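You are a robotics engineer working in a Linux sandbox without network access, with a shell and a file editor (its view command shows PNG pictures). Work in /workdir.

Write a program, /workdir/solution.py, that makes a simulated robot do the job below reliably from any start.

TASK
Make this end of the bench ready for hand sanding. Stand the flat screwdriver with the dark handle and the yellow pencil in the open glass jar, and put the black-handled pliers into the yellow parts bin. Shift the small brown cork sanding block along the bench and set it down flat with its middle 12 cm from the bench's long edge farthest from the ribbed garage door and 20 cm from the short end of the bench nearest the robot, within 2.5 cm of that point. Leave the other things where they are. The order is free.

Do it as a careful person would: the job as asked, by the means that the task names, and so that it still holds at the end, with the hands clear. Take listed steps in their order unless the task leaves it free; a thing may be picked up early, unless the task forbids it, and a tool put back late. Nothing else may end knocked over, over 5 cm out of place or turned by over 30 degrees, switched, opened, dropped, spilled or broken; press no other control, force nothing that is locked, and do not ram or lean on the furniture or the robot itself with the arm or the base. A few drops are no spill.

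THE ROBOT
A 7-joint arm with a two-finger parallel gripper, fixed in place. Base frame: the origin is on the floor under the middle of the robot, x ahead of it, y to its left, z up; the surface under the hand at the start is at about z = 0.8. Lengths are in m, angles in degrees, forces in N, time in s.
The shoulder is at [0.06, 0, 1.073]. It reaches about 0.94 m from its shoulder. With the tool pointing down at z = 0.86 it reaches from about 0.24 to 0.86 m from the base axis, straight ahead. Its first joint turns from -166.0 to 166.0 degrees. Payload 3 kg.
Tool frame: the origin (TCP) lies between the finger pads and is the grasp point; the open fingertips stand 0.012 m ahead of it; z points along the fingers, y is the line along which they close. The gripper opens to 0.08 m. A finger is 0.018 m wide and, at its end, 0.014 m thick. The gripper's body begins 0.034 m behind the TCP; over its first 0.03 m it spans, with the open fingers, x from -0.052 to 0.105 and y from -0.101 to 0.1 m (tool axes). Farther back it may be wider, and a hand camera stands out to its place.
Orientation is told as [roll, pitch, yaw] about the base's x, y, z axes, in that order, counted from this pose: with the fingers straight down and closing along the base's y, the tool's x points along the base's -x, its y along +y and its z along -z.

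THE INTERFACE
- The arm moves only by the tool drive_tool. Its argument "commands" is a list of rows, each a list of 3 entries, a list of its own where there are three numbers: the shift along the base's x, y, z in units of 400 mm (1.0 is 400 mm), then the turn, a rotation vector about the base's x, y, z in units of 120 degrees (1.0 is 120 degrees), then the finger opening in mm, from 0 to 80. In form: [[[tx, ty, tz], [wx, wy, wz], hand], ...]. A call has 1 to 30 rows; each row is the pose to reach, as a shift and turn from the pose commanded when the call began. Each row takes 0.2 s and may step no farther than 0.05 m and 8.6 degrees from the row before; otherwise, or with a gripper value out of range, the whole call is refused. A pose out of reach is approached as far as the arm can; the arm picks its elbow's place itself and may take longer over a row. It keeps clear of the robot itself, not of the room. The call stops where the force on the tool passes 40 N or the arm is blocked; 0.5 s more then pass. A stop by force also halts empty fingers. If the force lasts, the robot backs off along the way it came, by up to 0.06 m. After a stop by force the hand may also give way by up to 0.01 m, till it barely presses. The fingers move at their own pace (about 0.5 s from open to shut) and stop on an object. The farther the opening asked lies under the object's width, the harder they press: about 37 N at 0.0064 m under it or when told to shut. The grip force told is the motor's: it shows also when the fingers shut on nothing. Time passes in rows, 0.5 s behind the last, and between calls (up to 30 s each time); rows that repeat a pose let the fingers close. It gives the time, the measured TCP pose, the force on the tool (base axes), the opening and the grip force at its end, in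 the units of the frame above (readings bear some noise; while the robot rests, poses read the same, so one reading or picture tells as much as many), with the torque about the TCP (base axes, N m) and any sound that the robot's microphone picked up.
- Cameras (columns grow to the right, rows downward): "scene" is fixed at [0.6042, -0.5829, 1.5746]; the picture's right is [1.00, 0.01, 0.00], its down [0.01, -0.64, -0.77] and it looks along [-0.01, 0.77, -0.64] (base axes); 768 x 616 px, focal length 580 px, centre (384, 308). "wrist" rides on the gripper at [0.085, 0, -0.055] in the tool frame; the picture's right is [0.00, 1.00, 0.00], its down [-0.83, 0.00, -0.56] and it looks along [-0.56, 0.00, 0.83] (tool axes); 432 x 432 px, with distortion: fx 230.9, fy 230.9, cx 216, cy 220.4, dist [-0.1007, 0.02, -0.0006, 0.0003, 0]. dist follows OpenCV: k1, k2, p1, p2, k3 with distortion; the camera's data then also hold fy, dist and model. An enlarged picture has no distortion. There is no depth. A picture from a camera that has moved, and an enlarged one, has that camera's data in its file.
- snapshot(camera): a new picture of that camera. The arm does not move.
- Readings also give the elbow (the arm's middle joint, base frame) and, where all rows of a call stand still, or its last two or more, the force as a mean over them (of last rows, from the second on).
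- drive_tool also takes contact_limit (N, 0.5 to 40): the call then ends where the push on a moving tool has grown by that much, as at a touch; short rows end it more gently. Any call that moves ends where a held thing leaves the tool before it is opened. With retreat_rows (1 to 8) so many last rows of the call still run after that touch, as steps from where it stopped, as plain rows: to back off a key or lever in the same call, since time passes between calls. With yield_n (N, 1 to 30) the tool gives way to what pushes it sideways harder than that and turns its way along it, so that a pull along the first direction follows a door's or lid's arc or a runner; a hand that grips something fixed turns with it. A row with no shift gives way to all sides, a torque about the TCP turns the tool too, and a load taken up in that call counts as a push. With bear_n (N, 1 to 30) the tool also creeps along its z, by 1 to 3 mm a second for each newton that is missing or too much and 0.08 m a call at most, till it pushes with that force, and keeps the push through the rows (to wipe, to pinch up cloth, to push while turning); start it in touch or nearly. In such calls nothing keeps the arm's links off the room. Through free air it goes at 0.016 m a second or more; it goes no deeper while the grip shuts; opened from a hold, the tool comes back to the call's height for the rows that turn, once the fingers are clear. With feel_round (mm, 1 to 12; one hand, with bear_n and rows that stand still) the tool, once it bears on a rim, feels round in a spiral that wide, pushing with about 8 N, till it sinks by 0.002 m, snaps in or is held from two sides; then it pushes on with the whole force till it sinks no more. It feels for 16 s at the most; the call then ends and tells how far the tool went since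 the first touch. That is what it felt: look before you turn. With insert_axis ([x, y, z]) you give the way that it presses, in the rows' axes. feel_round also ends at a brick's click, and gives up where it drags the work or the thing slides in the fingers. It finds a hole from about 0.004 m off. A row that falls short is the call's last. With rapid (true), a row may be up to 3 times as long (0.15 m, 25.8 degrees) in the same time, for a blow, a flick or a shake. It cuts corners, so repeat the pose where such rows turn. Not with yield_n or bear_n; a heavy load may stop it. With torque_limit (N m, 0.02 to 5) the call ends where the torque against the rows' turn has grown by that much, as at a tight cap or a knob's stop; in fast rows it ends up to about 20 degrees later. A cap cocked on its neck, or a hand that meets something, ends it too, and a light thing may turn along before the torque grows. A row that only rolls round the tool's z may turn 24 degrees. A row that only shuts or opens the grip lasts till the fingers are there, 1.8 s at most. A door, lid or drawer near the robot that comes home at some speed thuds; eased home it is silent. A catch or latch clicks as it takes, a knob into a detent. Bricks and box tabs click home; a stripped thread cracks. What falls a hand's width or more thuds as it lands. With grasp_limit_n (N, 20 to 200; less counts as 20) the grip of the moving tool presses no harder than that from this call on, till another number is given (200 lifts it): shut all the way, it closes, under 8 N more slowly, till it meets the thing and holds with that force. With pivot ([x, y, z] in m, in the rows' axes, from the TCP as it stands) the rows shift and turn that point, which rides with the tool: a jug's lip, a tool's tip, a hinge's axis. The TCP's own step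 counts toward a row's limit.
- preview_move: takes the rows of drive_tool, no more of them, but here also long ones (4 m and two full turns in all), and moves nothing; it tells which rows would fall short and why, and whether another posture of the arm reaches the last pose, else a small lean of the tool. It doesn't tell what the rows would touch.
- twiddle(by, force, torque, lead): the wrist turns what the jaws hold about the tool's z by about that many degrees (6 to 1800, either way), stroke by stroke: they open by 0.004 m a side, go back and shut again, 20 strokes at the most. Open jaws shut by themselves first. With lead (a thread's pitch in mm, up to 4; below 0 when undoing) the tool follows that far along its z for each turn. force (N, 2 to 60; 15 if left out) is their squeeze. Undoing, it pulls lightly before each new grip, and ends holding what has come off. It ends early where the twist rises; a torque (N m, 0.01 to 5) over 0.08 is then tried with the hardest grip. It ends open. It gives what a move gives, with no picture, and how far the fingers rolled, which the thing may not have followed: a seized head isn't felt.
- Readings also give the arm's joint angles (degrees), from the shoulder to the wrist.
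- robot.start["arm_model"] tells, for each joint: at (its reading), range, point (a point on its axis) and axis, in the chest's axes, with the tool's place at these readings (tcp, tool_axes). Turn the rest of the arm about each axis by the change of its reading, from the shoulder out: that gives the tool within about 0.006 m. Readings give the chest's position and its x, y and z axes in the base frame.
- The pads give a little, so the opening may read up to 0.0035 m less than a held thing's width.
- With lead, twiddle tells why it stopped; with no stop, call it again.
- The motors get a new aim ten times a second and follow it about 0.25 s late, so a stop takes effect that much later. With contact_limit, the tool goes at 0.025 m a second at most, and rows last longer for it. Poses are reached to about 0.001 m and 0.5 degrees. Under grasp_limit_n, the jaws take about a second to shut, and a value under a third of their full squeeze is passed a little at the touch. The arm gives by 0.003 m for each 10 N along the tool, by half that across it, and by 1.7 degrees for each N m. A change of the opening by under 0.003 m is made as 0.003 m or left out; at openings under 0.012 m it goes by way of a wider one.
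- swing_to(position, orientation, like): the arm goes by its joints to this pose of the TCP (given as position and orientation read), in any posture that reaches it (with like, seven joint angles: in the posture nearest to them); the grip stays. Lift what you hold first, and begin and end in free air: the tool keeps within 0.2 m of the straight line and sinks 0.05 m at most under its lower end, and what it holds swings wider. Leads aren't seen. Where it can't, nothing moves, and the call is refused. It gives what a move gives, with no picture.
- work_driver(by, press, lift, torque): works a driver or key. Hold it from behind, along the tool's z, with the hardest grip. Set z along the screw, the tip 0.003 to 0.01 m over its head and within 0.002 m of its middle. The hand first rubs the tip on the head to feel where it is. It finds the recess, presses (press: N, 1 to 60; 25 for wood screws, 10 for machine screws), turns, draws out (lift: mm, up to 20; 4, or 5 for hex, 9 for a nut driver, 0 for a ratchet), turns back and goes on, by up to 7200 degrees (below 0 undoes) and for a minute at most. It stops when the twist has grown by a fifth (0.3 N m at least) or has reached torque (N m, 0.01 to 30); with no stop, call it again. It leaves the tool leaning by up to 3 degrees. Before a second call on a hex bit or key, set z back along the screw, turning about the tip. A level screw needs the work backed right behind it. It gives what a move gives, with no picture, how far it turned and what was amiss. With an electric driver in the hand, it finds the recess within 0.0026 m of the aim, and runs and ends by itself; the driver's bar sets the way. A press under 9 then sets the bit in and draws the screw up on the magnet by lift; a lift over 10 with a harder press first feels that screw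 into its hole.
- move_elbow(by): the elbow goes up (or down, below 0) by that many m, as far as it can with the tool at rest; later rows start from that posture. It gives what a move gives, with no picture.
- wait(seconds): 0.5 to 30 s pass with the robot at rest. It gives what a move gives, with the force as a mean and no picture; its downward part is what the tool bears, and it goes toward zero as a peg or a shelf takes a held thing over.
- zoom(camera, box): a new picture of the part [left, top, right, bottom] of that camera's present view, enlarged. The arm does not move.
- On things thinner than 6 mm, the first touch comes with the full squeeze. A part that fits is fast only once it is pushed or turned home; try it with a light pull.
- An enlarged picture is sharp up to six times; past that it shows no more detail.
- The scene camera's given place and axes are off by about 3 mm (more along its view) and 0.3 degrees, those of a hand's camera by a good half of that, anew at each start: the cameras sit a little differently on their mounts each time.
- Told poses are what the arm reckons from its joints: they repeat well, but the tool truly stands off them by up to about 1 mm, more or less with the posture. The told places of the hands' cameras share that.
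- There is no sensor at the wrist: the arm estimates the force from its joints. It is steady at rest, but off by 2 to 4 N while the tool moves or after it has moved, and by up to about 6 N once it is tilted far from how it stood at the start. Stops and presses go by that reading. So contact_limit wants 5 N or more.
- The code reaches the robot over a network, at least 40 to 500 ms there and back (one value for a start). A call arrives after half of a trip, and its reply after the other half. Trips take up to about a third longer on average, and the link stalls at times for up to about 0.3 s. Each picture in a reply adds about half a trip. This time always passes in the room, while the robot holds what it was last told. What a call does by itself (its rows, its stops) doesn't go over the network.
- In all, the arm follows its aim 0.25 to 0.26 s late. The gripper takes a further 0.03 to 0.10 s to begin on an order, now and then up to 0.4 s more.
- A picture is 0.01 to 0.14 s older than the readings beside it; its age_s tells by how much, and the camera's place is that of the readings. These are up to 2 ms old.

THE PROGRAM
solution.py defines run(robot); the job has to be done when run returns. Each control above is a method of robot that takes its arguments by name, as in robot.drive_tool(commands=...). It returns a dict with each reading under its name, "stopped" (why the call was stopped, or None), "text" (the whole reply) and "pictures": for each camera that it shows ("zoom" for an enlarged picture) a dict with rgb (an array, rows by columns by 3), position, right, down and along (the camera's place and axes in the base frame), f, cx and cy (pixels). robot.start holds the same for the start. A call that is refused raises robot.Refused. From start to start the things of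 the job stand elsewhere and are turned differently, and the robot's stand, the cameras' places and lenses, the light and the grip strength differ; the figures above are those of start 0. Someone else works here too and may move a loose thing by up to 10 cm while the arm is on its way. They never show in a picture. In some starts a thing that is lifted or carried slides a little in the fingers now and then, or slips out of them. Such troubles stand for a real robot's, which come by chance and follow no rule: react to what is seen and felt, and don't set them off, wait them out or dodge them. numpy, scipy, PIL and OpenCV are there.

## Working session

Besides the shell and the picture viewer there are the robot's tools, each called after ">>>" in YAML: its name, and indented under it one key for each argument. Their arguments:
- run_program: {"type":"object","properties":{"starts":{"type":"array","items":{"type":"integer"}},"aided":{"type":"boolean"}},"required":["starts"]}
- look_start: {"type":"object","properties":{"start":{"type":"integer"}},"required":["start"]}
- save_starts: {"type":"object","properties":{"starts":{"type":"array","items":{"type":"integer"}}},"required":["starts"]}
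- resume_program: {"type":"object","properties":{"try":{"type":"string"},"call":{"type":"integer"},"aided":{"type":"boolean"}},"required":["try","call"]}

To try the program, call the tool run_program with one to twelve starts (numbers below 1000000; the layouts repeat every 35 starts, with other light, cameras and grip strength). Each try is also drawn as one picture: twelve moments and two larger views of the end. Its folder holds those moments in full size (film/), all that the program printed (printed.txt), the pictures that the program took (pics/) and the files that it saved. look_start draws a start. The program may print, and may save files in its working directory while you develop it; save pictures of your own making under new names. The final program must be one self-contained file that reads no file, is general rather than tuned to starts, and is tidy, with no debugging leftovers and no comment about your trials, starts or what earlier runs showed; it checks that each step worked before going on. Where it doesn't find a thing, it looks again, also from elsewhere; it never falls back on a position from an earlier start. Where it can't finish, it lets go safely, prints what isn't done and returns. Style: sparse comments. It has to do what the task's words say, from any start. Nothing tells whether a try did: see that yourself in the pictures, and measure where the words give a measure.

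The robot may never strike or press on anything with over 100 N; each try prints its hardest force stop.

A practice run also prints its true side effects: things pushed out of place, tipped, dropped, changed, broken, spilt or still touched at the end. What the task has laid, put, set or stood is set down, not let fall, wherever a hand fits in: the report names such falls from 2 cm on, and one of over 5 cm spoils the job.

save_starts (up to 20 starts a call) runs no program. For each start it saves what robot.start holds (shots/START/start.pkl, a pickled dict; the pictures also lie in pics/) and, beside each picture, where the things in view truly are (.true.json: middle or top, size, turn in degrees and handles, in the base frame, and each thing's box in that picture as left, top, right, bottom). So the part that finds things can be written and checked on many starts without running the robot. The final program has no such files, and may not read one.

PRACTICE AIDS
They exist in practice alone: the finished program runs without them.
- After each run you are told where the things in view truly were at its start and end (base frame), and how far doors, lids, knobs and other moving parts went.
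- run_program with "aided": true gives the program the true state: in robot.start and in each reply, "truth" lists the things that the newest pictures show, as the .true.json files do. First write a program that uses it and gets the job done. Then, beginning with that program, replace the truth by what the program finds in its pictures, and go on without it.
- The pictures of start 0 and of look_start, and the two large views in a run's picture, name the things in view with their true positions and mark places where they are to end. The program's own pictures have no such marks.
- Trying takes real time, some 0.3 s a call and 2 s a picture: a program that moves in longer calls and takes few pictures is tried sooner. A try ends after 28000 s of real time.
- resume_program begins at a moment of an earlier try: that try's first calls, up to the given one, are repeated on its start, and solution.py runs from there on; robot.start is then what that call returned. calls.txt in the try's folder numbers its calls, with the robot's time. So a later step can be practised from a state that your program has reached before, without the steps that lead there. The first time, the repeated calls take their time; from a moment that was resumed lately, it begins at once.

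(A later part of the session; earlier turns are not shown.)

```bash
cd /workdir && cat src/c_shapes.py
```

```text
# ---------------------------------------------------------------- shapes

def tapered_box(levels, step):
    """Surface points of a solid given as (z, x_low, x_high, y_low, y_high) levels."""
    levels = np.array(levels, float)
    points = []
    for k, (a, b) in enumerate(zip(levels, levels[1:])):
        ts = span(0, 1, step / abs(b[0] - a[0]))
        for t in ts:
            z, x0, x1, y0, y1 = a + t * (b - a)
            x, y = combos(span(x0, x1, step), span(y0, y1, step))
            cap = (k == 0 and t == 0) or (k == len(levels) - 2 and t == 1)
            keep = cap | np.isin(x, (x0, x1)) | np.isin(y, (y0, y1))
            points.append(np.c_[x, y, np.full(len(x), z)][keep])
    return np.vstack(points)


FINGER = tapered_box([(0.012, -0.009, 0.009, 0, 0.0148), (-0.005, -0.009, 0.009, 0, 0.015),
                      (-0.022, -0.0105, 0.0105, 0.012, 0.0265), (-0.034, -0.0105, 0.0105, 0.012, 0.0265)], 0.0065)
PALM = np.vstack([
    tapered_box([(-0.034, -0.019, 0.019, -0.1, 0.1), (-0.05, -0.023, 0.023, -0.104, 0.104)], 0.009),
    tapered_box([(-0.06, -0.025, 0.025, -0.104, 0.104), (-0.1, -0.032, 0.032, -0.104, 0.104),
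                 (-0.16, -0.04, 0.04, -0.1, 0.1)], 0.022)])
FITTINGS = [
    tapered_box([(-0.044, -0.053, -0.03, -0.017, 0.017), (-0.084, -0.053, -0.03, -0.017, 0.017)], 0.01),
    tapered_box([(-0.048, 0.085, 0.1, -0.014, 0.014), (-0.06, 0.073, 0.107, -0.014, 0.014),
                 (-0.09, 0.073, 0.107, -0.014, 0.014)], 0.012),
    np.array([(0.03 + 0.045 * t, y, -0.087 + 0.02 * t) for t in span(0, 1, 0.2) for y in (-0.006, 0.006)]),
    np.vstack([0.048 * circle(14) + z * UP for z in span(-0.1, -0.29, 0.03)])]
HAND_BODY = np.vstack([PALM] + FITTINGS)
PAD_Z = 0.0035
CAMERA = frame(np.array([[0, 1, 0], [-0.829, 0, -0.559], [-0.559, 0, 0.829]]).T, [0.085, 0, -0.055])


def fingers(opening):
    finger = FINGER + [0, opening / 2, 0]
    return [finger, finger * [1, -1, 1]]


def hand_points(opening):
    return np.vstack(fingers(opening) + [HAND_BODY])


class Tool:
    """A long thing made of tubes, each a list of (x, y, radius) stations; +x is its working end."""

    def __init__(self, name, tubes, axis_height, pitch=0.0):
        self.name = name
        self.tubes = [np.array(t, float) for t in tubes]
        self.resting = shift(z=axis_height) @ turn("y", pitch)
        self.reach = max(t[:, 0].max() for t in self.tubes)
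        self.balls = np.vstack([np.c_[[np.interp(span(t[0, 0], t[-1, 0], 0.004), t[:, 0], c) for c in t.T]].T
                                for t in self.tubes])

    def points(self, grow=0.0):
        around = np.roll(circle(8), 1, axis=1)
        return np.vstack([[x, y, 0] + (r + grow) * around for x, y, r in self.balls[::2].tolist() + [self.balls[-1]]])

    def width(self, x):
        near = self.balls[np.abs(self.balls[:, 0] - x) < 0.008]
        return 2 * (np.abs(near[:, 1]) + near[:, 2]).max() if len(near) else 0.0


PENCIL = Tool("pencil", [[(-0.0735, 0, 0.0036), (0.057, 0, 0.0038), (0.0735, 0, 0.0008)]], 0.0037)
SCREWDRIVER = Tool("screwdriver", [[
    (-0.1075, 0, 0.009), (-0.103, 0, 0.0135), (-0.085, 0, 0.0157), (-0.043, 0, 0.0157), (-0.02, 0, 0.0108),
    (-0.006, 0, 0.0125), (0.003, 0, 0.008), (0.005, 0, 0.003), (0.1075, 0, 0.003)]], 0.0125, np.radians(3))
PLIERS = Tool("pliers", [
    [(-0.0865, 0.0205 * k, 0.0058), (-0.04, 0.0208 * k, 0.0062), (-0.01, 0.0185 * k, 0.0066),
     (0.013, 0.0145 * k, 0.0068), (0.016, 0.0135 * k, 0.004), (0.036, 0.007 * k, 0.005),
     (0.069, 0.0062 * k, 0.0062), (0.0865, 0.0035 * k, 0.0035)] for k in (-1, 1)], 0.0075)

# Boxes (x_low, x_high, y_low, y_high, height) in the thing's own frame.
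BLOCK_BOXES = [(-BLOCK_LENGTH / 2, BLOCK_LENGTH / 2, -BLOCK_WIDTH / 2, BLOCK_WIDTH / 2, BLOCK_HEIGHT)]
SANDER_BOXES = [(-0.085, 0.138, -0.058, 0.058, 0.07), (-0.02, 0.12, -0.042, 0.042, 0.177),
                (-0.115, 0, -0.025, 0.025, 0.165), (-0.2, -0.11, -0.015, 0.015, 0.13)]
BIN_BOXES = [(-0.1175, 0.1175, -0.075, -0.068, BIN_HEIGHT), (-0.1175, 0.1175, 0.068, 0.075, BIN_HEIGHT),
             (-0.1175, -0.105, -0.075, 0.075, BIN_HEIGHT), (0.11, 0.1175, -0.075, 0.075, BIN_HEIGHT),
             (-0.1175, 0.1175, -0.075, 0.075, BIN_FLOOR)]


class Terrain:
    """Heights of whatever the hand has to stay above."""
    CELL, HALF = 0.002, 1.3

    def __init__(self, level=0.0):
        self.heights = np.full((int(2 * self.HALF / self.CELL),) * 2, BENCH_Z + level, np.float32)

    def cells(self, points):
        index = np.clip(((points[..., :2] + self.HALF) / self.CELL).astype(np.int32), 0, len(self.heights) - 1)
        return index[..., 0], index[..., 1]

    def window(self, pose, radius):
        """The cells round a pose, and their coordinates in its frame."""
        low = np.clip(((pose[:2, 3] - radius + self.HALF) / self.CELL).astype(int), 0, len(self.heights))
        high = np.clip(low + int(2 * radius / self.CELL) + 2, 0, len(self.heights))
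        x, y = np.meshgrid(*[(np.arange(a, b) + 0.5) * self.CELL - self.HALF - c
                             for a, b, c in zip(low, high, pose[:2, 3])], indexing="ij")
        c, s = np.cos(heading(pose)), np.sin(heading(pose))
        return self.heights[low[0]:high[0], low[1]:high[1]], c * x + s * y, c * y - s * x

    def add_boxes(self, pose, boxes, side, top):
        cells, x, y = self.window(pose, 1.5 * np.abs(boxes)[:, :4].max() + side)
        for x0, x1, y0, y1, height in boxes:
            inside = np.hypot(x - np.clip(x, x0, x1), y - np.clip(y, y0, y1)) <= side
            cells[inside] = np.maximum(cells[inside], BENCH_Z + height + (top if height > 0.01 else 0))

    def add_ring(self, pose, inner, outer, height):
        cells, x, y = self.window(pose, outer)
        inside = (np.hypot(x, y) >= inner) & (np.hypot(x, y) <= outer)
        cells[inside] = np.maximum(cells[inside], BENCH_Z + height)

    def add_tool(self, pose, tool, side, top):
        for centre, radius in zip(apply(pose, tool.balls * [1, 1, 0]), tool.balls[:, 2]):
            self.add_ring(shift(*centre), 0, radius + side, centre[2] - BENCH_Z + radius + top)

    def clearance(self, points):
        """How far each set of points could sink."""
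        return (points[..., 2] - self.heights[self.cells(points)]).min(-1)

    def gap(self, poses, points):
        poses, points = poses.reshape(-1, 4, 4).astype(np.float32), points.astype(np.float32)
        return np.concatenate([self.clearance(apply(poses[k:k + 400], points)) for k in range(0, len(poses), 400)]
                              + [np.zeros(0)])
```

```bash
cd /workdir && cat src/d_plan.py
```

```text
# ---------------------------------------------------------------- planning

TOOLS = {tool.name: tool for tool in (PENCIL, SCREWDRIVER, PLIERS)}
CONTAINERS = {"pencil": "jar", "screwdriver": "jar", "pliers": "bin"}
HELD_WIDTHS = {"pencil": (0.003, 0.011), "screwdriver": (0.018, 0.036), "pliers": (0.036, 0.062), "block": (0.054, 0.068)}
OPEN_TO_TAKE = {"pencil": 0.026, "screwdriver": 0.052, "pliers": 0.076, "block": 0.08}
OPEN_TO_LEAVE = {"pencil": 0.014, "screwdriver": 0.046, "pliers": 0.066, "block": 0.08}
OVERTRAVEL = {"jar": 0.004, "bin": 0.008}
TRAVEL_HEIGHT = 0.18


def body_points(name, grow=0.0):
    if name in TOOLS:
        return TOOLS[name].points(grow)
    x, y = BLOCK_LENGTH / 2 + grow, BLOCK_WIDTH / 2 + grow
    return tapered_box([(0, -x, x, -y, y), (BLOCK_HEIGHT, -x, x, -y, y)], 0.01)


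def resting(name):
    return TOOLS[name].resting if name in TOOLS else np.eye(4)


def loaded_hand(name, hold):
    return np.vstack([hand_points(OPEN_TO_LEAVE[name]), apply(np.linalg.inv(hold), body_points(name))])


def holds(name, stations, tilts):
    """Tool poses in the frame of a lying thing, for pads at the stations and fingers leaning by the tilts."""
    station, tilt, flip = combos(stations, np.radians(tilts), (0, np.pi))
    corner = 0.0085 * np.cos(tilt) + 0.009 * np.abs(np.sin(tilt))
    middle = {"pencil": 0, "screwdriver": 0.0145, "pliers": 0, "block": 0.015}[name]
    pads = shift(station, 0, np.maximum(middle, corner + 0.001))
    poses = pads @ turn("y", -tilt) @ turn("z", flip) @ frame(TOOL_DOWN, PAD_Z * UP)
    return np.linalg.inv(resting(name)) @ poses


# Holds by one end reach down into a container; holds near the middle carry a thing from place to place.
END_HOLDS = {
    "pencil": np.vstack([holds("pencil", [-0.059], [0, 20, 32, 45]), holds("pencil", [0.048], [-32, -45])]),
    "screwdriver": holds("screwdriver", [-0.075], [-15, 0, 15, 30, 42]),
    "pliers": holds("pliers", [-0.068], [-15, 0, 15, 30, 42]),
}
LEVEL_HOLDS = {
    "pencil": holds("pencil", [0, -0.03, 0.03, -0.055, 0.05], [0, -20, 20, -40, 40]),
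    "screwdriver": holds("screwdriver", [-0.05, -0.08], [0, -20, 20, -40, 40]),
    "pliers": holds("pliers", [-0.035, -0.07], [0, -20, 20, -40, 40]),
    "block": holds("block", [0, -0.022, 0.022, -0.042, 0.042], [0, -15, 15, -30, 30, -43, 43]),
}


def lower_end(hold):
    return 1.0 if hold[0, 3] < 0 else -1.0


def into_jar(jar, name, hold):
    """Poses of a tool standing on the jar's floor, and how far its middle would sink from each."""
    bearing, lean, foot = combos(np.radians(np.arange(0, 360, 12)), np.radians([-21, -16, -8, 0, 6, 12, 17, 21]),
                                 span(-0.024, 0.024, 0.006))
    end = lower_end(hold)
    poses = (jar @ turn("z", bearing) @ shift(foot, 0, JAR_FLOOR + 0.001) @ turn("y", np.pi / 2 - lean)
             @ turn("z", (end < 0) * np.pi) @ shift(-end * TOOLS[name].reach))
    return poses, 0.075 * (np.cos(lean) - np.cos(0.55)) + 0.05 * np.abs(foot)


def into_bin(bin_pose, name, hold):
    """Poses of the pliers with the nose on the bin's floor, and how far their middle would sink from each."""
    bearing, slope, x, y, roll = combos(np.radians(np.arange(0, 360, 15)),
                                        np.radians([24, 27, 30, 33, 37, 42, 48, 56, 66]),
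                                        span(-0.08, 0.08, 0.02), (-0.035, 0, 0.035), np.radians([-18, 0, 18]))
    poses = (bin_pose @ shift(x, y, BIN_FLOOR + 0.0035) @ turn("z", bearing) @ turn("y", slope) @ turn("x", roll)
             @ shift(-TOOLS[name].reach))
    middle = apply(np.linalg.inv(bin_pose), poses[:, :3, 3])
    return poses, middle[:, 2] + 0.05 * np.linalg.norm(middle[:, :2], axis=1) + 0.01 * np.abs(roll)


class Planner:
    """Chooses holds and tool poses. Costs are in centimetres of fall, or what is judged as bad as that."""

    def __init__(self, kinematics):
        self.kinematics = kinematics
        self.bench = None
        self.things = {}
        self.standing = {}
        self.clutter = Terrain()
        self.failures = []

    def terrain(self, without=None, close=None):
        """Everything but one thing, with a margin; a narrow one round the thing that is being worked on."""
        terrain = Terrain()
        for name, pose in self.things.items():
            side, top = (0.004, 0.004) if name == close else (0.011, 0.008)
            if name == without:
                continue
            if name in TOOLS:
                terrain.add_tool(pose, TOOLS[name], side - 0.003, top - 0.003)
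            elif name == "jar":
                terrain.add_ring(pose, 0, JAR_RADIUS, JAR_FLOOR)
                terrain.add_ring(pose, JAR_MOUTH - side, JAR_RADIUS + 0.011, JAR_HEIGHT + top)
            else:
                boxes = {"bin": BIN_BOXES, "sander": SANDER_BOXES, "block": BLOCK_BOXES}[name]
                terrain.add_boxes(pose, boxes, side, top)
        if "screwdriver" in self.standing:
            terrain.add_tool(self.things["jar"] @ self.standing["screwdriver"], SCREWDRIVER, 0.015, 0.01)
        return terrain

    def canopy(self):
        """The level above which the hand may travel."""
        canopy = Terrain(TRAVEL_HEIGHT)
        if "sander" in self.things:
            canopy.add_boxes(self.things["sander"], SANDER_BOXES, 0.04, 0.02)
        if "screwdriver" in self.standing:
            canopy.add_ring(self.things["jar"], 0, 0.13, 2 * SCREWDRIVER.reach + 0.025)
        return canopy

    def mark_clutter(self, grid, bare):
        """Treat whatever is neither bare bench nor a known thing as a low obstacle."""
        known = self.terrain()
        near = ndimage.binary_dilation(known.heights[known.cells(grid.points)] > BENCH_Z + 0.001, iterations=12)
        blobs = ndimage.binary_dilation(ndimage.binary_opening(~bare & ~near, iterations=4), iterations=12) & ~near
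        self.clutter = Terrain()
        self.clutter.heights[self.clutter.cells(grid.points[blobs])] = BENCH_Z + 0.035
        self.clutter.heights = ndimage.maximum_filter(self.clutter.heights, 3)

    def on_bench(self, points, margin):
        local = apply(np.linalg.inv(self.bench), points)
        return (local[..., 0] > margin) & (np.abs(local[..., 1]) < BENCH_WIDTH / 2 - margin)

    def posture(self, terrain, poses, points):
        """Cost of the arm's posture at the poses, and at travel height above them."""
        q, cost = self.kinematics.solve(poses)
        cost[terrain.clearance(self.kinematics.links(q)) < 0.012] = np.inf
        from_column = np.linalg.norm(apply(poses, HAND_BODY[::5])[..., :2] - self.kinematics.shoulder[:2], axis=-1)
        cost += np.where(from_column.min(1) < 0.14, np.inf, 20 * np.maximum(0, 0.2 - from_column.min(1)))
        good = np.isfinite(cost)
        if good.any():
            raised = shift(z=np.maximum(0, -self.canopy().gap(poses[good], points))) @ poses[good]
            cost[good] = np.maximum(cost[good], self.kinematics.solve(raised, q[good])[1])
        for failure in self.failures:
            distance, angle = apart(failure, poses)
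            cost += 2.5 * ((distance < 0.03) & (angle < 0.25))
        return cost

    def reaching(self, name, poses, terrain):
        """Cost of bringing the open hand down to each of the poses."""
        cost = np.full(len(poses), np.inf)
        points = hand_points(OPEN_TO_TAKE[name])
        free = terrain.gap(poses, points) > 0
        if free.any():
            cost[free] = self.posture(terrain, poses[free], points) + 1.5 * (self.clutter.gap(poses[free], HAND_BODY) < 0)
        return cost

    def taking(self, name, options):
        return self.reaching(name, self.things[name] @ options, self.terrain(close=name))

    def putting(self, name, hold):
        """Letting go in the container: cost, tool pose, and the gap that is left under the thing."""
        container = CONTAINERS[name]
        terrain = self.terrain(name, container)
        poses, settle = (into_jar if container == "jar" else into_bin)(self.things[container], name, hold)
        wrists = apply(poses @ hold, -0.21 * UP[None])[:, 0]
        keep = (np.linalg.norm(wrists - self.kinematics.shoulder, axis=1) < 0.82) & ((poses @ hold)[:, 2, 2] < -0.1)
        keep[keep] = terrain.gap(shift(z=0.012) @ poses[keep], body_points(name, 0.003)) > 0
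        poses, cost = poses[keep], 100 * settle[keep]
        if name == "screwdriver" and "pencil" in self.standing:
            pencil = apply(self.things["jar"] @ self.standing["pencil"], body_points("pencil")[::8])
            handle = apply(poses, [(-0.02, 0, 0)])
            cost += 60 * np.maximum(0, 0.035 - np.linalg.norm((handle - pencil[pencil[:, 2].argmax()])[:, 0, :2], axis=1))
        tools = poses @ hold
        gap = np.maximum(0, OVERTRAVEL[container] - terrain.gap(tools, hand_points(OPEN_TO_LEAVE[name])))
        cost += np.where(gap > 0.045, np.inf, (150 if container == "jar" else 600) * gap)
        tools = shift(z=gap) @ tools
        best = (np.inf, None, None)
        order = np.argsort(cost)
        for batch in np.split(order, np.arange(300, 3000, 300))[:-1]:
            if not len(batch) or cost[batch[0]] > best[0] - 0.2 or np.isinf(cost[batch[0]]):
                break
            total = cost[batch] + self.posture(terrain, tools[batch], loaded_hand(name, hold))
            k = batch[np.argmin(total)]
            best = min(best, (total.min(), tools[k], gap[k]), key=lambda plan: plan[0])
        return best

    def free_places(self, name, around):
        """Poses on bare bench, round the given points, at which the thing could lie."""
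        x, y, angle = combos(span(-0.1, 0.1, 0.04), span(-0.1, 0.1, 0.04), np.radians(np.arange(0, 360, 20)))
        poses = np.vstack([flat(point[0] + x, point[1] + y, angle) for point in around]) @ resting(name)
        outline = body_points(name, 0.012)[::3] * [1, 1, 0] + 0.002 * UP
        return poses[self.on_bench(apply(poses, outline), 0.025).all(1) & (self.clutter.gap(poses, outline) > 0)
                     & (self.terrain(name).gap(shift(z=0.0015 - resting(name)[2, 3]) @ poses, outline) > 0)]

    def laying(self, name, options, places, place_cost, take_cost=None):
        """Carrying a thing level to one of the places: cost, hold and place."""
        if take_cost is None:
            take_cost = self.taking(name, options) + 15 * np.abs(options[:, 0, 3]) + 0.5 * np.abs(options[:, 0, 2])
        terrain = self.terrain(name)
        best = (np.inf, None, None)
        for k in np.argsort(take_cost):
            if not len(places) or take_cost[k] + np.min(place_cost) >= best[0] - 0.05:
                break
            total = take_cost[k] + place_cost + self.reaching(name, places @ options[k], terrain)
            best = min(best, (total.min(), options[k], places[np.argmin(total)]), key=lambda plan: plan[0])
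        return best

    def for_tool(self, name, spare, may_move):
        """The hold to take a tool by, and the place to lay it first if it cannot go straight in."""
        options = END_HOLDS[name]
        put = np.array([self.putting(name, hold)[0] for hold in options])
        direct = put + self.taking(name, options)
        plan = (direct.min(), options[np.argmin(direct)], None)
        if may_move and direct.min() > put.min() + 3:
            places = self.free_places(name, [spare, self.things[name][:3, 3]])
            terrain = self.terrain(name)
            cost = np.min([put[k] + self.reaching(name, places @ options[k], terrain) for k in np.argsort(put)[:3]], 0)
            cost += 3 * np.linalg.norm(places[:, :3, 3] - spare, axis=1) + self.crowding(name, places, terrain)
            few = np.argsort(cost)[:120]
            staged = self.laying(name, LEVEL_HOLDS[name], places[few], cost[few] + 1.5)
            plan = min(plan, staged, key=lambda plan: plan[0])
        if np.isinf(plan[0]):
            raise Trouble(f"found no way to bring the {name} into the {CONTAINERS[name]}")
        return plan[1:]

    def crowding(self, name, places, terrain):
        return 1.0 * (terrain.gap(shift(z=0.0015 - resting(name)[2, 3]) @ places,
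                                  body_points(name, 0.035) * [1, 1, 0]) < 0)

    def block_places(self, goal):
        """Poses of the block with its middle on the goal, and a slight preference for lying along the bench."""
        angle = np.radians(np.arange(0, 360, 15))
        places = flat(*goal[:2], heading(self.bench) + angle)
        free = self.terrain("block").gap(shift(z=0.001) @ places, body_points("block")) > 0
        return places[free], 0.3 * np.abs(np.sin(angle[free]))

    def viewpoint(self, spot, roll):
        """A tool pose from which the wrist camera looks down on a spot."""
        lean, spin, distance = combos(np.radians(span(-20, 50, 10)), roll + np.radians(span(-40, 40, 20)), (0.42, 0.48))
        poses = (shift(*spot) @ turn("z", self.kinematics.bearing(spot)) @ turn("y", -lean) @ turn("z", spin)
                 @ shift(z=distance) @ turn("y", np.radians(15)) @ frame(TOOL_DOWN, 0) @ shift(*-CAMERA[:3, 3]))
        cost = self.kinematics.solve(poses)[1] + 3 * lean ** 2 + 0.5 * (spin - roll) ** 2
        cost += 20 * np.maximum(0, 0.3 - np.linalg.norm(poses[:, :2, 3] - self.kinematics.shoulder[:2], axis=1))
        cost[apply(poses, HAND_BODY)[..., 2].min(1) < BENCH_Z + 0.26] = np.inf
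        return poses[np.argmin(cost)] if np.isfinite(cost.min()) else None

    def route(self, start, joints, goal, points):
        """Poses straight up from the start and across, at travel height, to above the goal."""
        canopy = self.canopy()

        def lifted(poses, seeds):
            poses = shift(z=np.maximum(0, -canopy.gap(poses, points))) @ poses
            q, cost = self.kinematics.solve(poses, seeds)
            return shift(z=np.maximum(0, -0.015 - canopy.clearance(self.kinematics.links(q)))) @ poses, q, cost

        ends, q, _ = lifted(np.array([start, goal]), np.vstack([joints, self.kinematics.solve(goal[None])[0]]))
        t = np.linspace(0, 1, int(np.abs(q[1] - q[0]).max() / 0.12 + apart(*ends)[0] / 0.08) + 2)[:, None]
        seeds = q[0] + t * (q[1] - q[0])
        swung = self.kinematics.forward(seeds)[0]
        swung[[0, -1]] = ends
        straight = swung.copy()
        straight[:, :3, 3] = ends[0, :3, 3] + t * (ends[1, :3, 3] - ends[0, :3, 3])
        offset = straight[:, :2, 3] - self.kinematics.shoulder[:2]
        radius = np.linalg.norm(offset, axis=1, keepdims=True)
        straight[:, :2, 3] += unit(offset) * np.maximum(0, min(radius[0, 0], radius[-1, 0], 0.38) - radius)
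        path, _, cost = lifted(straight, seeds)
        if np.isinf(cost[1:-1]).any():
            path = lifted(swung, seeds)[0]
        heights = path[:, 2, 3].copy()
        path[1:-1, 2, 3] = ndimage.maximum_filter1d(heights, 3)[1:-1]
        return path, q[1]
```

```bash
cd /workdir && cat src/h_job.py
```

```text
# ---------------------------------------------------------------- the job

class Eyes:
    def __init__(self, robot, arm):
        self.robot, self.arm = robot, arm
        self.cameras = {"scene": Camera(1.0), "wrist": Camera(0.6)}
        self.scene = self.snapshot("scene")

    def view(self, camera, picture):
        """A picture with the robot itself blanked out."""
        view, arm = View(picture, self.cameras[camera]), self.arm
        solids = [apply(arm.pose, part) for part in fingers(arm.opening) + [PALM]]
        if camera == "scene":
            solids += arm.kinematics.solids(arm.joints) + [apply(arm.pose, part) for part in FITTINGS]
        view.hide(solids, 3)
        return view

    def snapshot(self, camera):
        return self.view(camera, self.robot.snapshot(camera=camera)["pictures"][camera])

    def zoom(self, centre, radius):
        pixels = self.scene.project(np.vstack([centre + radius * circle(12), centre + 0.16 * UP]))
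        low, high = (np.nan_to_num(bound(pixels, 0)).clip(0, self.scene.size) for bound in (np.min, np.max))
        size = self.scene.size * np.clip(((high - low) / self.scene.size).max(), 0.2, 1)
        low = np.clip((low + high - size) / 2, 0, self.scene.size - size)
        reply = self.robot.zoom(camera="scene", box=[int(value) for value in (*low, *(low + size))])
        return self.view("scene", reply["pictures"]["zoom"])

    def look(self, centre, radius=0.24):
        return [self.snapshot("wrist"), self.zoom(centre, radius)]


class Job:
    def __init__(self, robot):
        self.robot = robot
        self.arm = Arm(robot)
        self.eyes = Eyes(robot, self.arm)
        self.planner = Planner(self.arm.kinematics)
        self.things = self.planner.things
        self.goal = None
        self.held = None
        self.done = set()
        self.surveys = 0

    # -- moving

    def check_hold(self):
        if self.held:
            name = self.held[0]
            low, high = HELD_WIDTHS[name]
            if not low < self.arm.opening < high:
                self.held = None
                raise Trouble(f"the {name} is not between the fingers")

    def move(self, poses, **options):
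        stopped = self.arm.follow(poses, **options)
        self.check_hold()
        return stopped

    def route(self, goal):
        points = loaded_hand(*self.held) if self.held else hand_points(0.08)
        return self.planner.route(self.arm.aim, self.arm.joints, goal, points)

    def rise(self):
        top = self.route(self.arm.aim)[0][0]
        if top[2, 3] > self.arm.aim[2, 3] + 0.002:
            self.move([blend(self.arm.aim, top, min(1, 0.02 / (top[2, 3] - self.arm.aim[2, 3])))], step=0.007)
            self.move([top], step=0.025)

    def travel(self, goal):
        """Go up, and across to above the goal."""
        self.rise()
        path, joints = self.route(goal)
        stopped = self.move(path)
        if stopped == FELL_SHORT:
            self.move([shift(z=0.06) @ self.arm.aim])
            stopped = self.arm.swing(shift(z=0.06) @ path[-1], joints)
            if stopped is None or stopped == FELL_SHORT:
                stopped = self.move(path[-1:])
        if stopped:
            self.planner.failures.append(goal)
            raise Trouble(f"the hand did not get to its place: {stopped}")

    def lower(self, goal, slack=0.0):
        """Go down by touch, at most to the slack under the goal; gives the height above it at which the hand is."""
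        start = max(self.arm.aim[2, 3] - goal[2, 3], 0)
        stopped = self.move([shift(z=start) @ goal, shift(z=min(start, 0.012)) @ goal], contact_limit=8)
        if not stopped:
            stopped = self.move([shift(z=-slack) @ goal], step=0.0015, contact_limit=6)
        if stopped and np.linalg.norm(self.arm.pose[:2, 3] - goal[:2, 3]) > 0.006:
            return np.inf
        return self.arm.pose[2, 3] - goal[2, 3]

    # -- looking

    def tour(self, bench):
        """Pictures of this end of the bench from four places; each tour has places of its own."""
        wobble = 0.05 * circle(5)[2 * self.surveys % 5] * (self.surveys > 0)
        spots = apply(bench, np.array([(0.17, 0.2, 0), (0.17, -0.18, 0), (0.5, -0.18, 0), (0.5, 0.2, 0)]) + wobble)
        bearings = self.arm.kinematics.bearing(spots)
        way = 1 if self.arm.kinematics.bearing(self.arm.pose[:3, 3]) < bearings.mean() else -1
        spots = spots[np.argsort(way * bearings)]
        rolls = np.radians([-50, 10, 70, 130])[::(-1) ** self.surveys]
        self.surveys += 1
        views = []
        for k, (spot, roll) in enumerate(zip(spots, rolls)):
            pose = self.planner.viewpoint(spot, roll)
            if pose is not None:
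                with contextlib.suppress(Trouble):
                    self.travel(pose)
            views += self.eyes.look(spots[(k + 2) % 4], 0.26)
        return views

    def measure_bench(self):
        views = [self.eyes.scene, self.eyes.snapshot("wrist")]
        bench = find_bench(views)
        for _ in range(3):
            views = views[:2] + views[2:][-8:] + self.tour(bench)
            before, bench = bench, find_bench(views)
            side = door_side(views, bench)
            if side and apart(before, bench)[0] < 0.1:
                break
        if not side:
            raise Trouble("could not make out the garage door")
        calibrate(views, bench)
        self.planner.bench = bench = fit_bench(views, bench)
        self.goal = apply(bench, [(GOAL_FROM_END, -side * (BENCH_WIDTH / 2 - GOAL_FROM_EDGE), 0)])[0]
        return views

    def survey(self):
        """Find everything that stands or lies on this end of the bench."""
        self.arm.grip = 0.08
        views = self.measure_bench() if self.goal is None else self.tour(self.planner.bench)
        grid = Grid(self.planner.bench, (0, 0.9), (-BENCH_WIDTH / 2, BENCH_WIDTH / 2), 0.002)
        bare = bare_bench(views, grid)
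        learn_colours(views, grid, bare)
        for name in PARTS:
            if name in TOOLS and name in self.done:
                continue
            pose, likeness = Finder(name, views, self.things).search(self.planner.bench, (-0.08, 0.85), (-0.5, 0.5))
            note(name, pose, likeness)
            if likeness > CONVINCING[name]:
                self.things[name] = pose
            elif name in TOOLS or name == "block":
                self.things.pop(name, None)
        self.planner.mark_clutter(grid, bare)
        return views

    def refresh(self, views, needed):
        """Bring the things near the hand up to date; gives how far the farthest has moved."""
        moved = 0.0
        for name in PARTS:
            known = self.things.get(name)
            if known is None or (name != needed and apart(known, self.arm.pose)[0] > 0.45):
                continue
            finder = Finder(name, views, self.things)
            before, sight = finder.likeness(known), finder.in_sight(known)
            if name != needed and (before > CONVINCING[name] or sight < 0.3):
                continue
            pose, likeness = finder.fit(known)
            if likeness < 1.7 * CONVINCING[name]:
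                far, far_likeness = finder.search(flat(*known[:2, 3]), (-0.22, 0.22), (-0.22, 0.22), 2)
                if far_likeness > likeness + 0.08 and apart(far, known)[0] < 0.16:
                    pose, likeness = far, far_likeness
            note(name, pose, likeness, before, sight)
            if likeness > max(CONVINCING[name], before + 0.05):
                if name in SYMMETRIC and name != "pencil" and pose[:3, 0] @ known[:3, 0] < 0:
                    pose = pose @ turn("z", np.pi)
                self.things[name] = pose
                ends = [(0, 0, 0)] if name == "jar" else [(-0.07, 0, 0), (0.07, 0, 0)]
                moved = max(moved, np.linalg.norm(apply(pose, ends) - apply(known, ends), axis=1).max())
            elif name == needed and sight > 0.4 and max(likeness, before) < 0.6 * CONVINCING[name]:
                raise Trouble(f"the {name} is not where it was")
        return moved

    def recheck_hold(self, views):
        name, hold = self.held
        self.held = (name, Finder(name, views, {}).in_hand(self.arm.pose, hold))
        note_hold(name, hold, self.held[1])
        ends = [(-0.07, 0, 0), (0.07, 0, 0)]
        return np.linalg.norm(apply(np.linalg.inv(hold), ends) - apply(np.linalg.inv(self.held[1]), ends), axis=1).max()

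    # -- handling

    def take(self, name, choose):
        """Pick a thing up; choose gives a hold and a place for it, and is asked again whenever things have moved."""
        self.arm.grip = OPEN_TO_TAKE[name]
        for _ in range(4):
            hold, place = choose()
            self.travel(self.things[name] @ hold)
            if self.approach(name, hold):
                break
        else:
            raise Trouble(f"could not get the fingers round the {name}")
        self.arm.set_grip(0)
        self.held = (name, np.linalg.inv(self.things[name]) @ self.arm.pose)
        del self.things[name]
        self.check_hold()
        self.rise()
        return place

    def approach(self, name, hold):
        """Go down to a hold in stages, looking before each; False if the plan no longer fits."""
        by_touch = name in ("pencil", "pliers")
        for height in (0.06, 0.0):
            if self.refresh(self.eyes.look(self.things[name][:3, 3]), name) > 0.008:
                return False
            goal = self.things[name] @ hold
            if height:
                left = self.arm.follow([shift(z=self.arm.aim[2, 3] - goal[2, 3]) @ goal, shift(z=height) @ goal],
                                       contact_limit=8) and np.inf
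            else:
                left = self.lower(goal, 0.005 * by_touch)
            if left and left > 0.004:
                if self.refresh(self.eyes.look(self.things[name][:3, 3]), name) < 0.008:
                    self.planner.failures.append(goal)
                return False
        if by_touch:
            self.move([shift(z=max(0.0008, -0.002 - left)) @ self.arm.pose])
        return self.refresh([self.eyes.snapshot("wrist")], name) < 0.008

    def let_go(self, opening):
        self.held = None
        self.arm.set_grip(opening)
        self.rise()

    def hover(self, plan, needed):
        """Bring the held thing above the pose that plan gives, until a fresh look finds nothing changed."""
        for _ in range(4):
            goal = plan()
            self.travel(goal[0])
            views = self.eyes.look(np.r_[goal[0][:2, 3], BENCH_Z + 0.08])
            if max(self.refresh(views, needed), self.recheck_hold(views)) < 0.003:
                break
        else:
            goal = plan()
            self.travel(goal[0])
        return goal

    def lay(self, places, costs):
        """Set the held thing down level at the best of the places."""
        name = self.held[0]

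        def plan():
            cost, hold, place = self.planner.laying(name, self.held[1][None], *places_now(), np.zeros(1))
            if np.isinf(cost):
                raise Trouble(f"found no room to set the {name} down")
            return place @ hold, place

        def places_now():
            free = self.planner.terrain().gap(shift(z=0.002) @ places, body_points(name)) > -0.002
            return places[free], costs[free]

        goal, place = self.hover(plan, None)
        if self.lower(goal, 0.008) > 0.015:
            self.planner.failures.append(goal)
            raise Trouble(f"the {name} met something on its way down")
        self.things[name] = place
        self.let_go(OPEN_TO_TAKE[name])
        self.refresh(self.eyes.look(place[:3, 3]), name)

    def put_in(self):
        """Stand the held tool on the floor of its container and let go."""
        name = self.held[0]
        container = CONTAINERS[name]

        def plan():
            cost, pose, gap = self.planner.putting(name, self.held[1])
            if np.isinf(cost):
                raise Trouble(f"the {name} cannot be brought into the {container} as it is held")
            return pose, gap

        for attempt in range(3):
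            goal, gap = self.hover(plan, container)
            left = self.lower(goal, max(0, OVERTRAVEL[container] - gap))
            note_text(f"put {name}: gap {gap:.3f} left {left:.3f}")
            if left < 0.015 + 0.012 * attempt:
                break
            self.planner.failures.append(goal)
        else:
            raise Trouble(f"the {name} did not go down into the {container}")
        if container == "jar":
            self.planner.standing[name] = np.linalg.inv(self.things["jar"]) @ self.arm.pose @ np.linalg.inv(self.held[1])
        self.let_go(OPEN_TO_LEAVE[name])

    def is_inside(self, name, views):
        container = self.things[CONTAINERS[name]]
        if CONTAINERS[name] == "bin":
            share = max(dark_share(view, container) for view in views if view.distortion is not None)
            note_text(f"dark share {share:.3f}")
            return share > 0.03
        pose, likeness = Finder(name, views, {}).in_jar(container)
        note(name + " in jar", pose, likeness)
        if likeness > 0.2:
            self.planner.standing[name] = np.linalg.inv(container) @ pose
        return likeness > 0.2

    def confirm(self, name):
        """Look for a tool in its container, from other places if need be."""
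        spot = self.things[CONTAINERS[name]][:3, 3]
        for roll in (None, 0, 1.6):
            pose = None if roll is None else self.planner.viewpoint(spot, roll)
            if pose is not None:
                self.travel(pose)
            views = self.eyes.look(spot + 0.05 * UP, 0.16)
            self.refresh(views, None)
            if self.is_inside(name, views):
                return
        self.planner.standing.pop(name, None)
        raise Trouble(f"cannot see the {name} in the {CONTAINERS[name]}")

    def stow(self, name):
        for may_move in (True, True, False):
            place = self.take(name, lambda: self.planner.for_tool(name, self.goal, may_move))
            if place is None:
                break
            self.lay(place[None], np.zeros(1))
        self.put_in()
        self.confirm(name)

    def block_error(self):
        return np.linalg.norm((self.things["block"][:3, 3] - self.goal)[:2])

    def shift_block(self):
        def choose():
            cost, hold, place = self.planner.laying("block", LEVEL_HOLDS["block"], *self.planner.block_places(self.goal))
            if np.isinf(cost):
                raise Trouble("found no way to bring the block to its place")
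            return hold, place

        for _ in range(3):
            if self.block_error() < 0.012:
                return
            self.take("block", choose)
            self.lay(*self.planner.block_places(self.goal))
        if self.block_error() > 0.02:
            raise Trouble("the block is not at its place")

    def put_aside(self):
        """Get rid of whatever is in the hand, on bare bench."""
        if self.held:
            name, hold = self.held
            places = self.planner.free_places(name, [self.goal, self.arm.pose[:3, 3]])
            costs = 5 * np.linalg.norm(places[:, :3, 3] - self.goal, axis=1)
            with contextlib.suppress(Trouble):
                self.lay(places, costs)
        if not self.held:
            self.arm.set_grip(min(0.08, max(self.arm.grip, self.arm.opening + 0.012)))
        with contextlib.suppress(Trouble):
            self.rise()

    def run(self):
        steps = ["pencil", "screwdriver", "pliers", "block"]
        tries = dict.fromkeys(steps, 0)
        stale = True
        while steps := [name for name in steps if name not in self.done and tries[name] < 5]:
            name = min(steps, key=lambda name: tries[name] // 2 + 1.5 * (name == "block"))
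            tries[name] += 1
            try:
                if stale:
                    views = self.survey()
                    stale = False
                    if name in TOOLS and name not in self.things and tries[name] > 1 and self.is_inside(name, views):
                        self.done.add(name)
                        continue
                for thing in (name, CONTAINERS.get(name, name)):
                    if thing not in self.things:
                        raise Trouble(f"cannot find the {thing}")
                if name == "block":
                    self.shift_block()
                else:
                    self.stow(name)
                self.done.add(name)
            except Trouble as trouble:
                print(f"{name}: {trouble}")
                self.put_aside()
                stale = True
        for name in tries:
            if name not in self.done:
                print(f"Not done: the {name}.")


def run(robot):
    Job(robot).run()
```

```bash
cd /workdir && cat src/e_view.py src/f_bench.py
```

```text
# ---------------------------------------------------------------- pictures

def lookup(image, pixels, border=np.nan):
    """Bilinear values at picture coordinates of any shape."""
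    count = pixels.size // 2
    padded = np.full((-(-count // 1024) * 1024, 2), -9, np.float32)
    padded[:count] = np.nan_to_num(pixels.reshape(-1, 2) - 0.5, nan=-9)
    values = cv2.remap(image, padded.reshape(-1, 1024, 2), None, cv2.INTER_LINEAR, borderValue=(border,) * 4)
    return values.reshape((-1,) + image.shape[2:])[:count].reshape(pixels.shape[:-1] + image.shape[2:])


def masked_blur(image, sigma):
    seen = np.isfinite(image)
    weight = cv2.GaussianBlur(seen.astype(np.float32), (0, 0), sigma)
    total = cv2.GaussianBlur(np.where(seen, image, 0).astype(np.float32), (0, 0), sigma)
    return np.where(seen, total / np.maximum(weight, 1e-6), np.nan)


def ramp(value, low, high):
    return np.clip((value - low) / (high - low), 0, 1)


def bump(value, middle, width):
    return np.exp(-((value - middle) / width) ** 2)


class Camera:
    """What is learnt about one camera: how it truly sits on its mount, and how the bench looks in it."""

    def __init__(self, spread):
        self.spread = spread * np.array([0.003, 0.003, 0.004, 0.005, 0.005, 0.005])
        self.error = np.zeros(6)
        self.bench_colour = np.array([0.34, 0.14])

    @staticmethod
    def correction(error):
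        return frame(Rotation.from_rotvec(error[3:]).as_matrix(), error[:3])


class View:
    def __init__(self, picture, camera):
        self.camera = camera
        self.told = frame(np.array([picture[k] for k in ("right", "down", "along")]).T, picture["position"])
        self.told[:3, :3] = Rotation.from_matrix(self.told[:3, :3]).as_matrix()
        self.focal, self.centre = picture["f"], np.array([picture["cx"], picture["cy"]])
        self.distortion = picture.get("dist")
        self.rgb = np.asarray(picture["rgb"], np.float32) + 4
        self.size = np.array(self.rgb.shape[1::-1])
        self.hidden = np.zeros(self.rgb.shape[:2], np.uint8)
        self.cues = {}

    @property
    def pose(self):
        return self.told @ Camera.correction(self.camera.error)

    def project(self, points):
        pose = self.pose.astype(np.float32)
        local = (np.asarray(points, np.float32) - pose[:3, 3]) @ pose[:3, :3]
        xy = local[..., :2] / np.where(local[..., 2:] > 0.005, local[..., 2:], np.nan)
        if self.distortion is not None:
            k1, k2, p1, p2, _ = np.asarray(self.distortion, np.float32)
            x, y = xy[..., 0], xy[..., 1]
            r2 = np.minimum(x * x + y * y, 4)
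            gain = 1 + k1 * r2 + k2 * r2 * r2
            xy = np.stack([x * gain + 2 * p1 * x * y + p2 * (r2 + 2 * x * x),
                           y * gain + 2 * p2 * x * y + p1 * (r2 + 2 * y * y)], -1)
        return xy * np.float32(self.focal) + self.centre.astype(np.float32)

    def outline(self, points):
        pixels = self.project(points)
        pixels = pixels[np.isfinite(pixels).all(1)].clip(-2e4, 2e4)
        mask = np.zeros_like(self.hidden)
        if len(pixels) > 2:
            cv2.fillConvexPoly(mask, cv2.convexHull(pixels.astype(np.int32)), 1)
        return mask

    def hide(self, solids, pixels):
        """Blank out convex solids, given by their points."""
        mask = np.max([self.outline(points) for points in solids], axis=0)
        self.hidden |= cv2.dilate(mask, np.ones((2 * pixels + 1,) * 2, np.uint8))
        self.cues = {}

    def colour(self, sigma):
        """Yellowness and redness, which change little with the light."""
        r, g, b = np.moveaxis(cv2.GaussianBlur(self.rgb, (0, 0), sigma), -1, 0)
        return np.stack([np.log((r + g) / (2 * b)), np.log(r / g)], -1)

    def cue(self, name):
        """A picture that is about 1 higher on a material than on the bench."""
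        if name not in self.cues:
            sigma = 0.6 if name in ("dark", "steel", "pencil", "gold") else 1.3
            light = np.log(cv2.GaussianBlur(self.rgb.sum(2), (0, 0), 0.5))
            yellow, red = np.moveaxis(self.colour(sigma) - self.camera.bench_colour, -1, 0)
            image = {
                "light": lambda: light,
                "dark": lambda: -light - 2.2 * np.minimum(yellow, 0.3),
                "steel": lambda: ramp(-yellow, -0.05, 0.15),
                "pencil": lambda: ramp(yellow, 0.04, 0.32) * ramp(red, 0.42, 0.28),
                "gold": lambda: np.minimum(yellow, 0.7) * 2,
                "cork": lambda: ramp(red, 0.055, 0.11) * ramp(red, 0.26, 0.2) * ramp(yellow - 3 * red, 0.12, 0.0)
                * ramp(yellow, 0.08, 0.16),
                "plastic": lambda: ramp(yellow - 1.5 * np.maximum(red, 0), 0.15, 0.4),
                "glass": lambda: ramp(0.35 * yellow - red, 0.02, 0.075) * ramp(yellow, 0.3, 0.15),
                "rust": lambda: ramp(red - 0.5 * yellow, 0.05, 0.14),
                "grey": lambda: ramp(-yellow, 0.03, 0.16),
            }[name]()
            self.cues[name] = np.where(self.hidden > 0, np.nan, image).astype(np.float32)
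        return self.cues[name]

    def sample(self, name, points):
        return lookup(self.cue(name), self.project(points))

    def sharpness(self, points):
        """Pixels per millimetre, capped where more is of no use."""
        return np.minimum(self.focal / 1000 / np.linalg.norm(points - self.pose[:3, 3], axis=-1), 1.2)

    def sees(self, points):
        return np.isfinite(self.sample("light", points))


class Grid:
    """Cells in a level plane; rows run along the frame's y and columns along its x."""

    def __init__(self, pose, xs, ys, cell):
        self.pose, self.cell = pose, cell
        self.xs, self.ys = np.arange(*xs, cell), np.arange(*ys, cell)
        x, y = np.meshgrid(self.xs, self.ys)
        self.points = apply(pose, np.stack([x, y, np.zeros_like(x)], -1)).astype(np.float32)

    def index(self, points):
        local = apply(np.linalg.inv(self.pose), points)
        return (local[..., :2] - [self.xs[0], self.ys[0]]) / self.cell

    def texture(self, view):
        sigma = 0.4 * self.cell * view.focal / (view.pose[2, 3] - BENCH_Z + 0.2)
        light = masked_blur(lookup(masked_blur(view.cue("light"), sigma), view.project(self.points)), 0.6)
        return np.clip(light - masked_blur(light, 4), -0.25, 0.25)


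def polish(score, pose, moves, steps, rounds):
    """Pattern search; moves turns rows of offsets into transforms of the pose."""
    offsets = np.stack(combos(*[(0, -1, 1) if step else (0,) for step in steps]), 1) * steps
    for size in rounds:
        for _ in range(6):
            poses = moves(pose, offsets * size)
            best = np.argmax(score(poses, size))
            pose = poses[best]
            if best == 0:
                break
    return pose


def slide(pose, offsets):
    """Move a pose over the bench, along and across its own heading."""
    level = shift(*pose[:3, 3]) @ turn("z", heading(pose))
    return level @ shift(offsets[:, 0], offsets[:, 1]) @ turn("z", offsets[:, 2]) @ np.linalg.inv(level) @ pose



# ---------------------------------------------------------------- the bench

def bench_edges(step):
    """Points on the end and the two long edges, with inward normals.

    The bench frame stands in the middle of the short end, with x running up the bench."""
    across, along = span(-0.41, 0.41, step), span(0.01, 0.8, step)
    points = [(0, y, 0) for y in across] + [(x, k * BENCH_WIDTH / 2, 0) for k in (-1, 1) for x in along]
    normals = [(1, 0, 0)] * len(across) + [(0, -k, 0) for k in (-1, 1) for _ in along]
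    return np.array(points), np.array(normals, float)


def chipboard(view, grid):
    """From 1 where a view shows something bright, warm and flecked like the bench top, to -1."""
    light = view.cue("light")
    flecks = masked_blur(np.minimum(np.abs(masked_blur(light, 1) - masked_blur(light, 3)), 0.08), 4)
    bright = np.exp(masked_blur(light, 1.5)) * ramp(view.colour(2)[..., 0], 0.1, 0.2)
    image = np.log(1e-3 + bright * np.sqrt(flecks))
    image = 2 * ramp(image - np.nanpercentile(image, 93), -0.9, -0.45) - 1
    return lookup(image.astype(np.float32), view.project(grid.points))


def find_bench(views):
    """The end of the bench next to the robot: chipboard inside three edges and none outside them."""
    grid = Grid(flat(0, 0), (-1.8, 1.8), (-1.8, 1.8), 0.01)
    layers = np.array([chipboard(view, grid) for view in views])
    wood = (np.nansum(layers, 0) / np.maximum(np.isfinite(layers).sum(0), 1)).astype(np.float32)
    middle, half = (len(grid.xs) / 2,) * 2, int(round(BENCH_WIDTH / 2 / grid.cell))
    x, y = np.meshgrid(grid.xs, grid.ys)
    outside = np.hypot(np.maximum(x, 0), np.maximum(np.abs(y) - BENCH_WIDTH / 2, 0))
    allowed = (outside > 0.05) & (outside < 0.7) & (x > -1.1)
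    best = (-np.inf, None)
    for degrees in np.arange(0, 360, 1.5):
        turned = cv2.warpAffine(wood, cv2.getRotationMatrix2D(middle, degrees, 1), wood.shape)

        def mean(x0, x1, y0, y1):
            box = cv2.blur(turned, (x1 - x0, y1 - y0), anchor=(0, 0), borderType=cv2.BORDER_CONSTANT)
            return np.roll(box, (-y0, -x0), (0, 1))

        end = mean(0, 8, -half, half) - mean(-8, 0, -half, half)
        sides = sum(mean(0, 90, *sorted((k * half, k * (half - 8)))) - mean(0, 90, *sorted((k * half, k * (half + 8))))
                    for k in (-1, 1))
        score = np.where(allowed, 1.5 * end + sides + 2 * mean(0, 90, -half, half) - mean(-30, 0, -half, half), -9)
        at = np.unravel_index(np.argmax(score), score.shape)
        if score[at] > best[0]:
            best = (score[at], flat(0, 0, np.radians(degrees)) @ shift(x[at], y[at]))
    return best[1]


def fit_bench(views, bench):
    """Refine the bench frame on the step in brightness at its edges."""
    points, normals = bench_edges(0.008)

    def score(poses, size):
        at, inward = apply(poses, points), normals @ np.swapaxes(poses[:, :3, :3], 1, 2)
        total = np.zeros(len(poses))
        for view in views:
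            side_hidden = ((view.pose[:3, 3] - apply(bench, points)) * (normals @ bench[:3, :3].T)).sum(-1) > -0.02
            reach = 0.0015 + 0.001 * size
            step = view.sample("light", at + reach * inward) - view.sample("light", at - reach * inward)
            total += (np.nan_to_num(step).clip(-0.2, 0.6) * view.sharpness(at) * (0.3 + side_hidden)).sum(1)
        return total

    return polish(score, bench, slide, (0.001, 0.001, 0.002), (12, 6, 3, 1.5, 0.7))


def door_side(views, bench):
    """The side of the bench, as a sign of y, beyond which the most ribs run along it."""
    ribs = {}
    for side in (-1, 1):
        grid = Grid(bench, (-0.3, 1.5), sorted((0.46 * side, 1.2 * side)), 0.005)
        counts = [0]
        for view in views:
            slope = np.gradient(masked_blur(view.sample("light", grid.points), 1), axis=0)
            seen = np.isfinite(slope).sum(1)
            line = np.nansum(np.clip(slope / 0.03, -1, 1), 1) / np.maximum(seen, 80)
            counts.append(ndimage.label(line > 0.5)[1] + ndimage.label(line < -0.5)[1])
        ribs[side] = sum(sorted(counts)[-3:])
    if abs(ribs[1] - ribs[-1]) < 6:
        return None
    return max(ribs, key=ribs.get)


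def stereo_pairs(views):
    return [(i, j) for j in range(len(views)) for i in range(j)
            if np.linalg.norm(views[i].pose[:3, 3] - views[j].pose[:3, 3]) > 0.08]


def calibrate(views, bench):
    """Find how each camera sits on its mount, so that all views agree on the grain of the bench."""
    grid = Grid(bench, (0, 0.8), (-BENCH_WIDTH / 2, BENCH_WIDTH / 2), 0.002)
    textures = [grid.texture(view) for view in views]
    cameras = list({id(view.camera): view.camera for view in views}.values())
    size, slack = 24, 9
    matches = []
    for i, j in stereo_pairs(views):
        for r, c in zip(*combos(*[np.arange(slack, n - size - slack, size) for n in textures[0].shape])):
            patch = textures[i][r:r + size, c:c + size]
            area = textures[j][r - slack:r + size + slack, c - slack:c + size + slack]
            if not np.isfinite(patch.sum() + area.sum()):
                continue
            fit = cv2.matchTemplate(area, patch, cv2.TM_CCOEFF_NORMED)
            _, peak, _, (x, y) = cv2.minMaxLoc(fit)
            if peak > 0.65 and 0 < min(x, y) and max(x, y) < 2 * slack:
                fine = [(a - b) / (2 * (a + b - 2 * peak) - 1e-9) for a, _, b in (fit[y, x - 1:x + 2], fit[y - 1:y + 2, x])]
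                point = grid.points[r + size // 2, c + size // 2]
                offset = bench[:3, :2] @ (np.array([x, y]) + fine - slack) * grid.cell
                matches.append(((i, j), (point, point + offset)))
    if len(matches) < 30:
        return
    index, points = (np.array(column) for column in zip(*matches))
    poses = np.array([view.pose for view in views])[index]
    rays = np.einsum("...ji,...j->...i", poses[..., :3, :3], points - poses[..., :3, 3])
    told = np.array([view.told for view in views])
    owner = [cameras.index(view.camera) for view in views]
    spread = np.array([camera.spread for camera in cameras])

    def misfit(errors):
        fixes = np.array([Camera.correction(e) for e in errors.reshape(-1, 6) * spread])
        eyes = (told @ fixes[owner])[index]
        ways = np.einsum("...ij,...j->...i", eyes[..., :3, :3], rays)
        hits = eyes[..., :2, 3] + ways[..., :2] * ((BENCH_Z - eyes[..., 2, 3]) / ways[..., 2])[..., None]
        return np.r_[(hits[:, 0] - hits[:, 1]).ravel() / 0.001, errors]

    errors = np.zeros(spread.size)
    for scale in (5, 1):
        errors = optimize.least_squares(misfit, errors, loss="cauchy", f_scale=scale, max_nfev=40).x
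    if np.abs(errors).max() < 6:
        for camera, error in zip(cameras, errors.reshape(-1, 6) * spread):
            camera.error = error


def bare_bench(views, grid):
    """Cells where two views show the same grain, so that nothing can lie there."""
    textures = [grid.texture(view) for view in views]
    best = np.zeros(textures[0].shape)
    for i, j in stereo_pairs(views):
        both = 0 * textures[i] * textures[j]
        aa, bb, ab = (masked_blur(both + textures[m] * textures[n], 4) for m, n in ((i, i), (j, j), (i, j)))
        best = np.fmax(best, ab / np.sqrt(aa * bb + 4e-7))
    return best > 0.65


def learn_colours(views, grid, bare):
    for camera in {view.camera for view in views}:
        colours = np.vstack([lookup(view.colour(1.3), view.project(grid.points[bare]))[view.sees(grid.points[bare])]
                             for view in views if view.camera is camera])
        if len(colours) > 500:
            camera.bench_colour = np.median(colours, 0)
```

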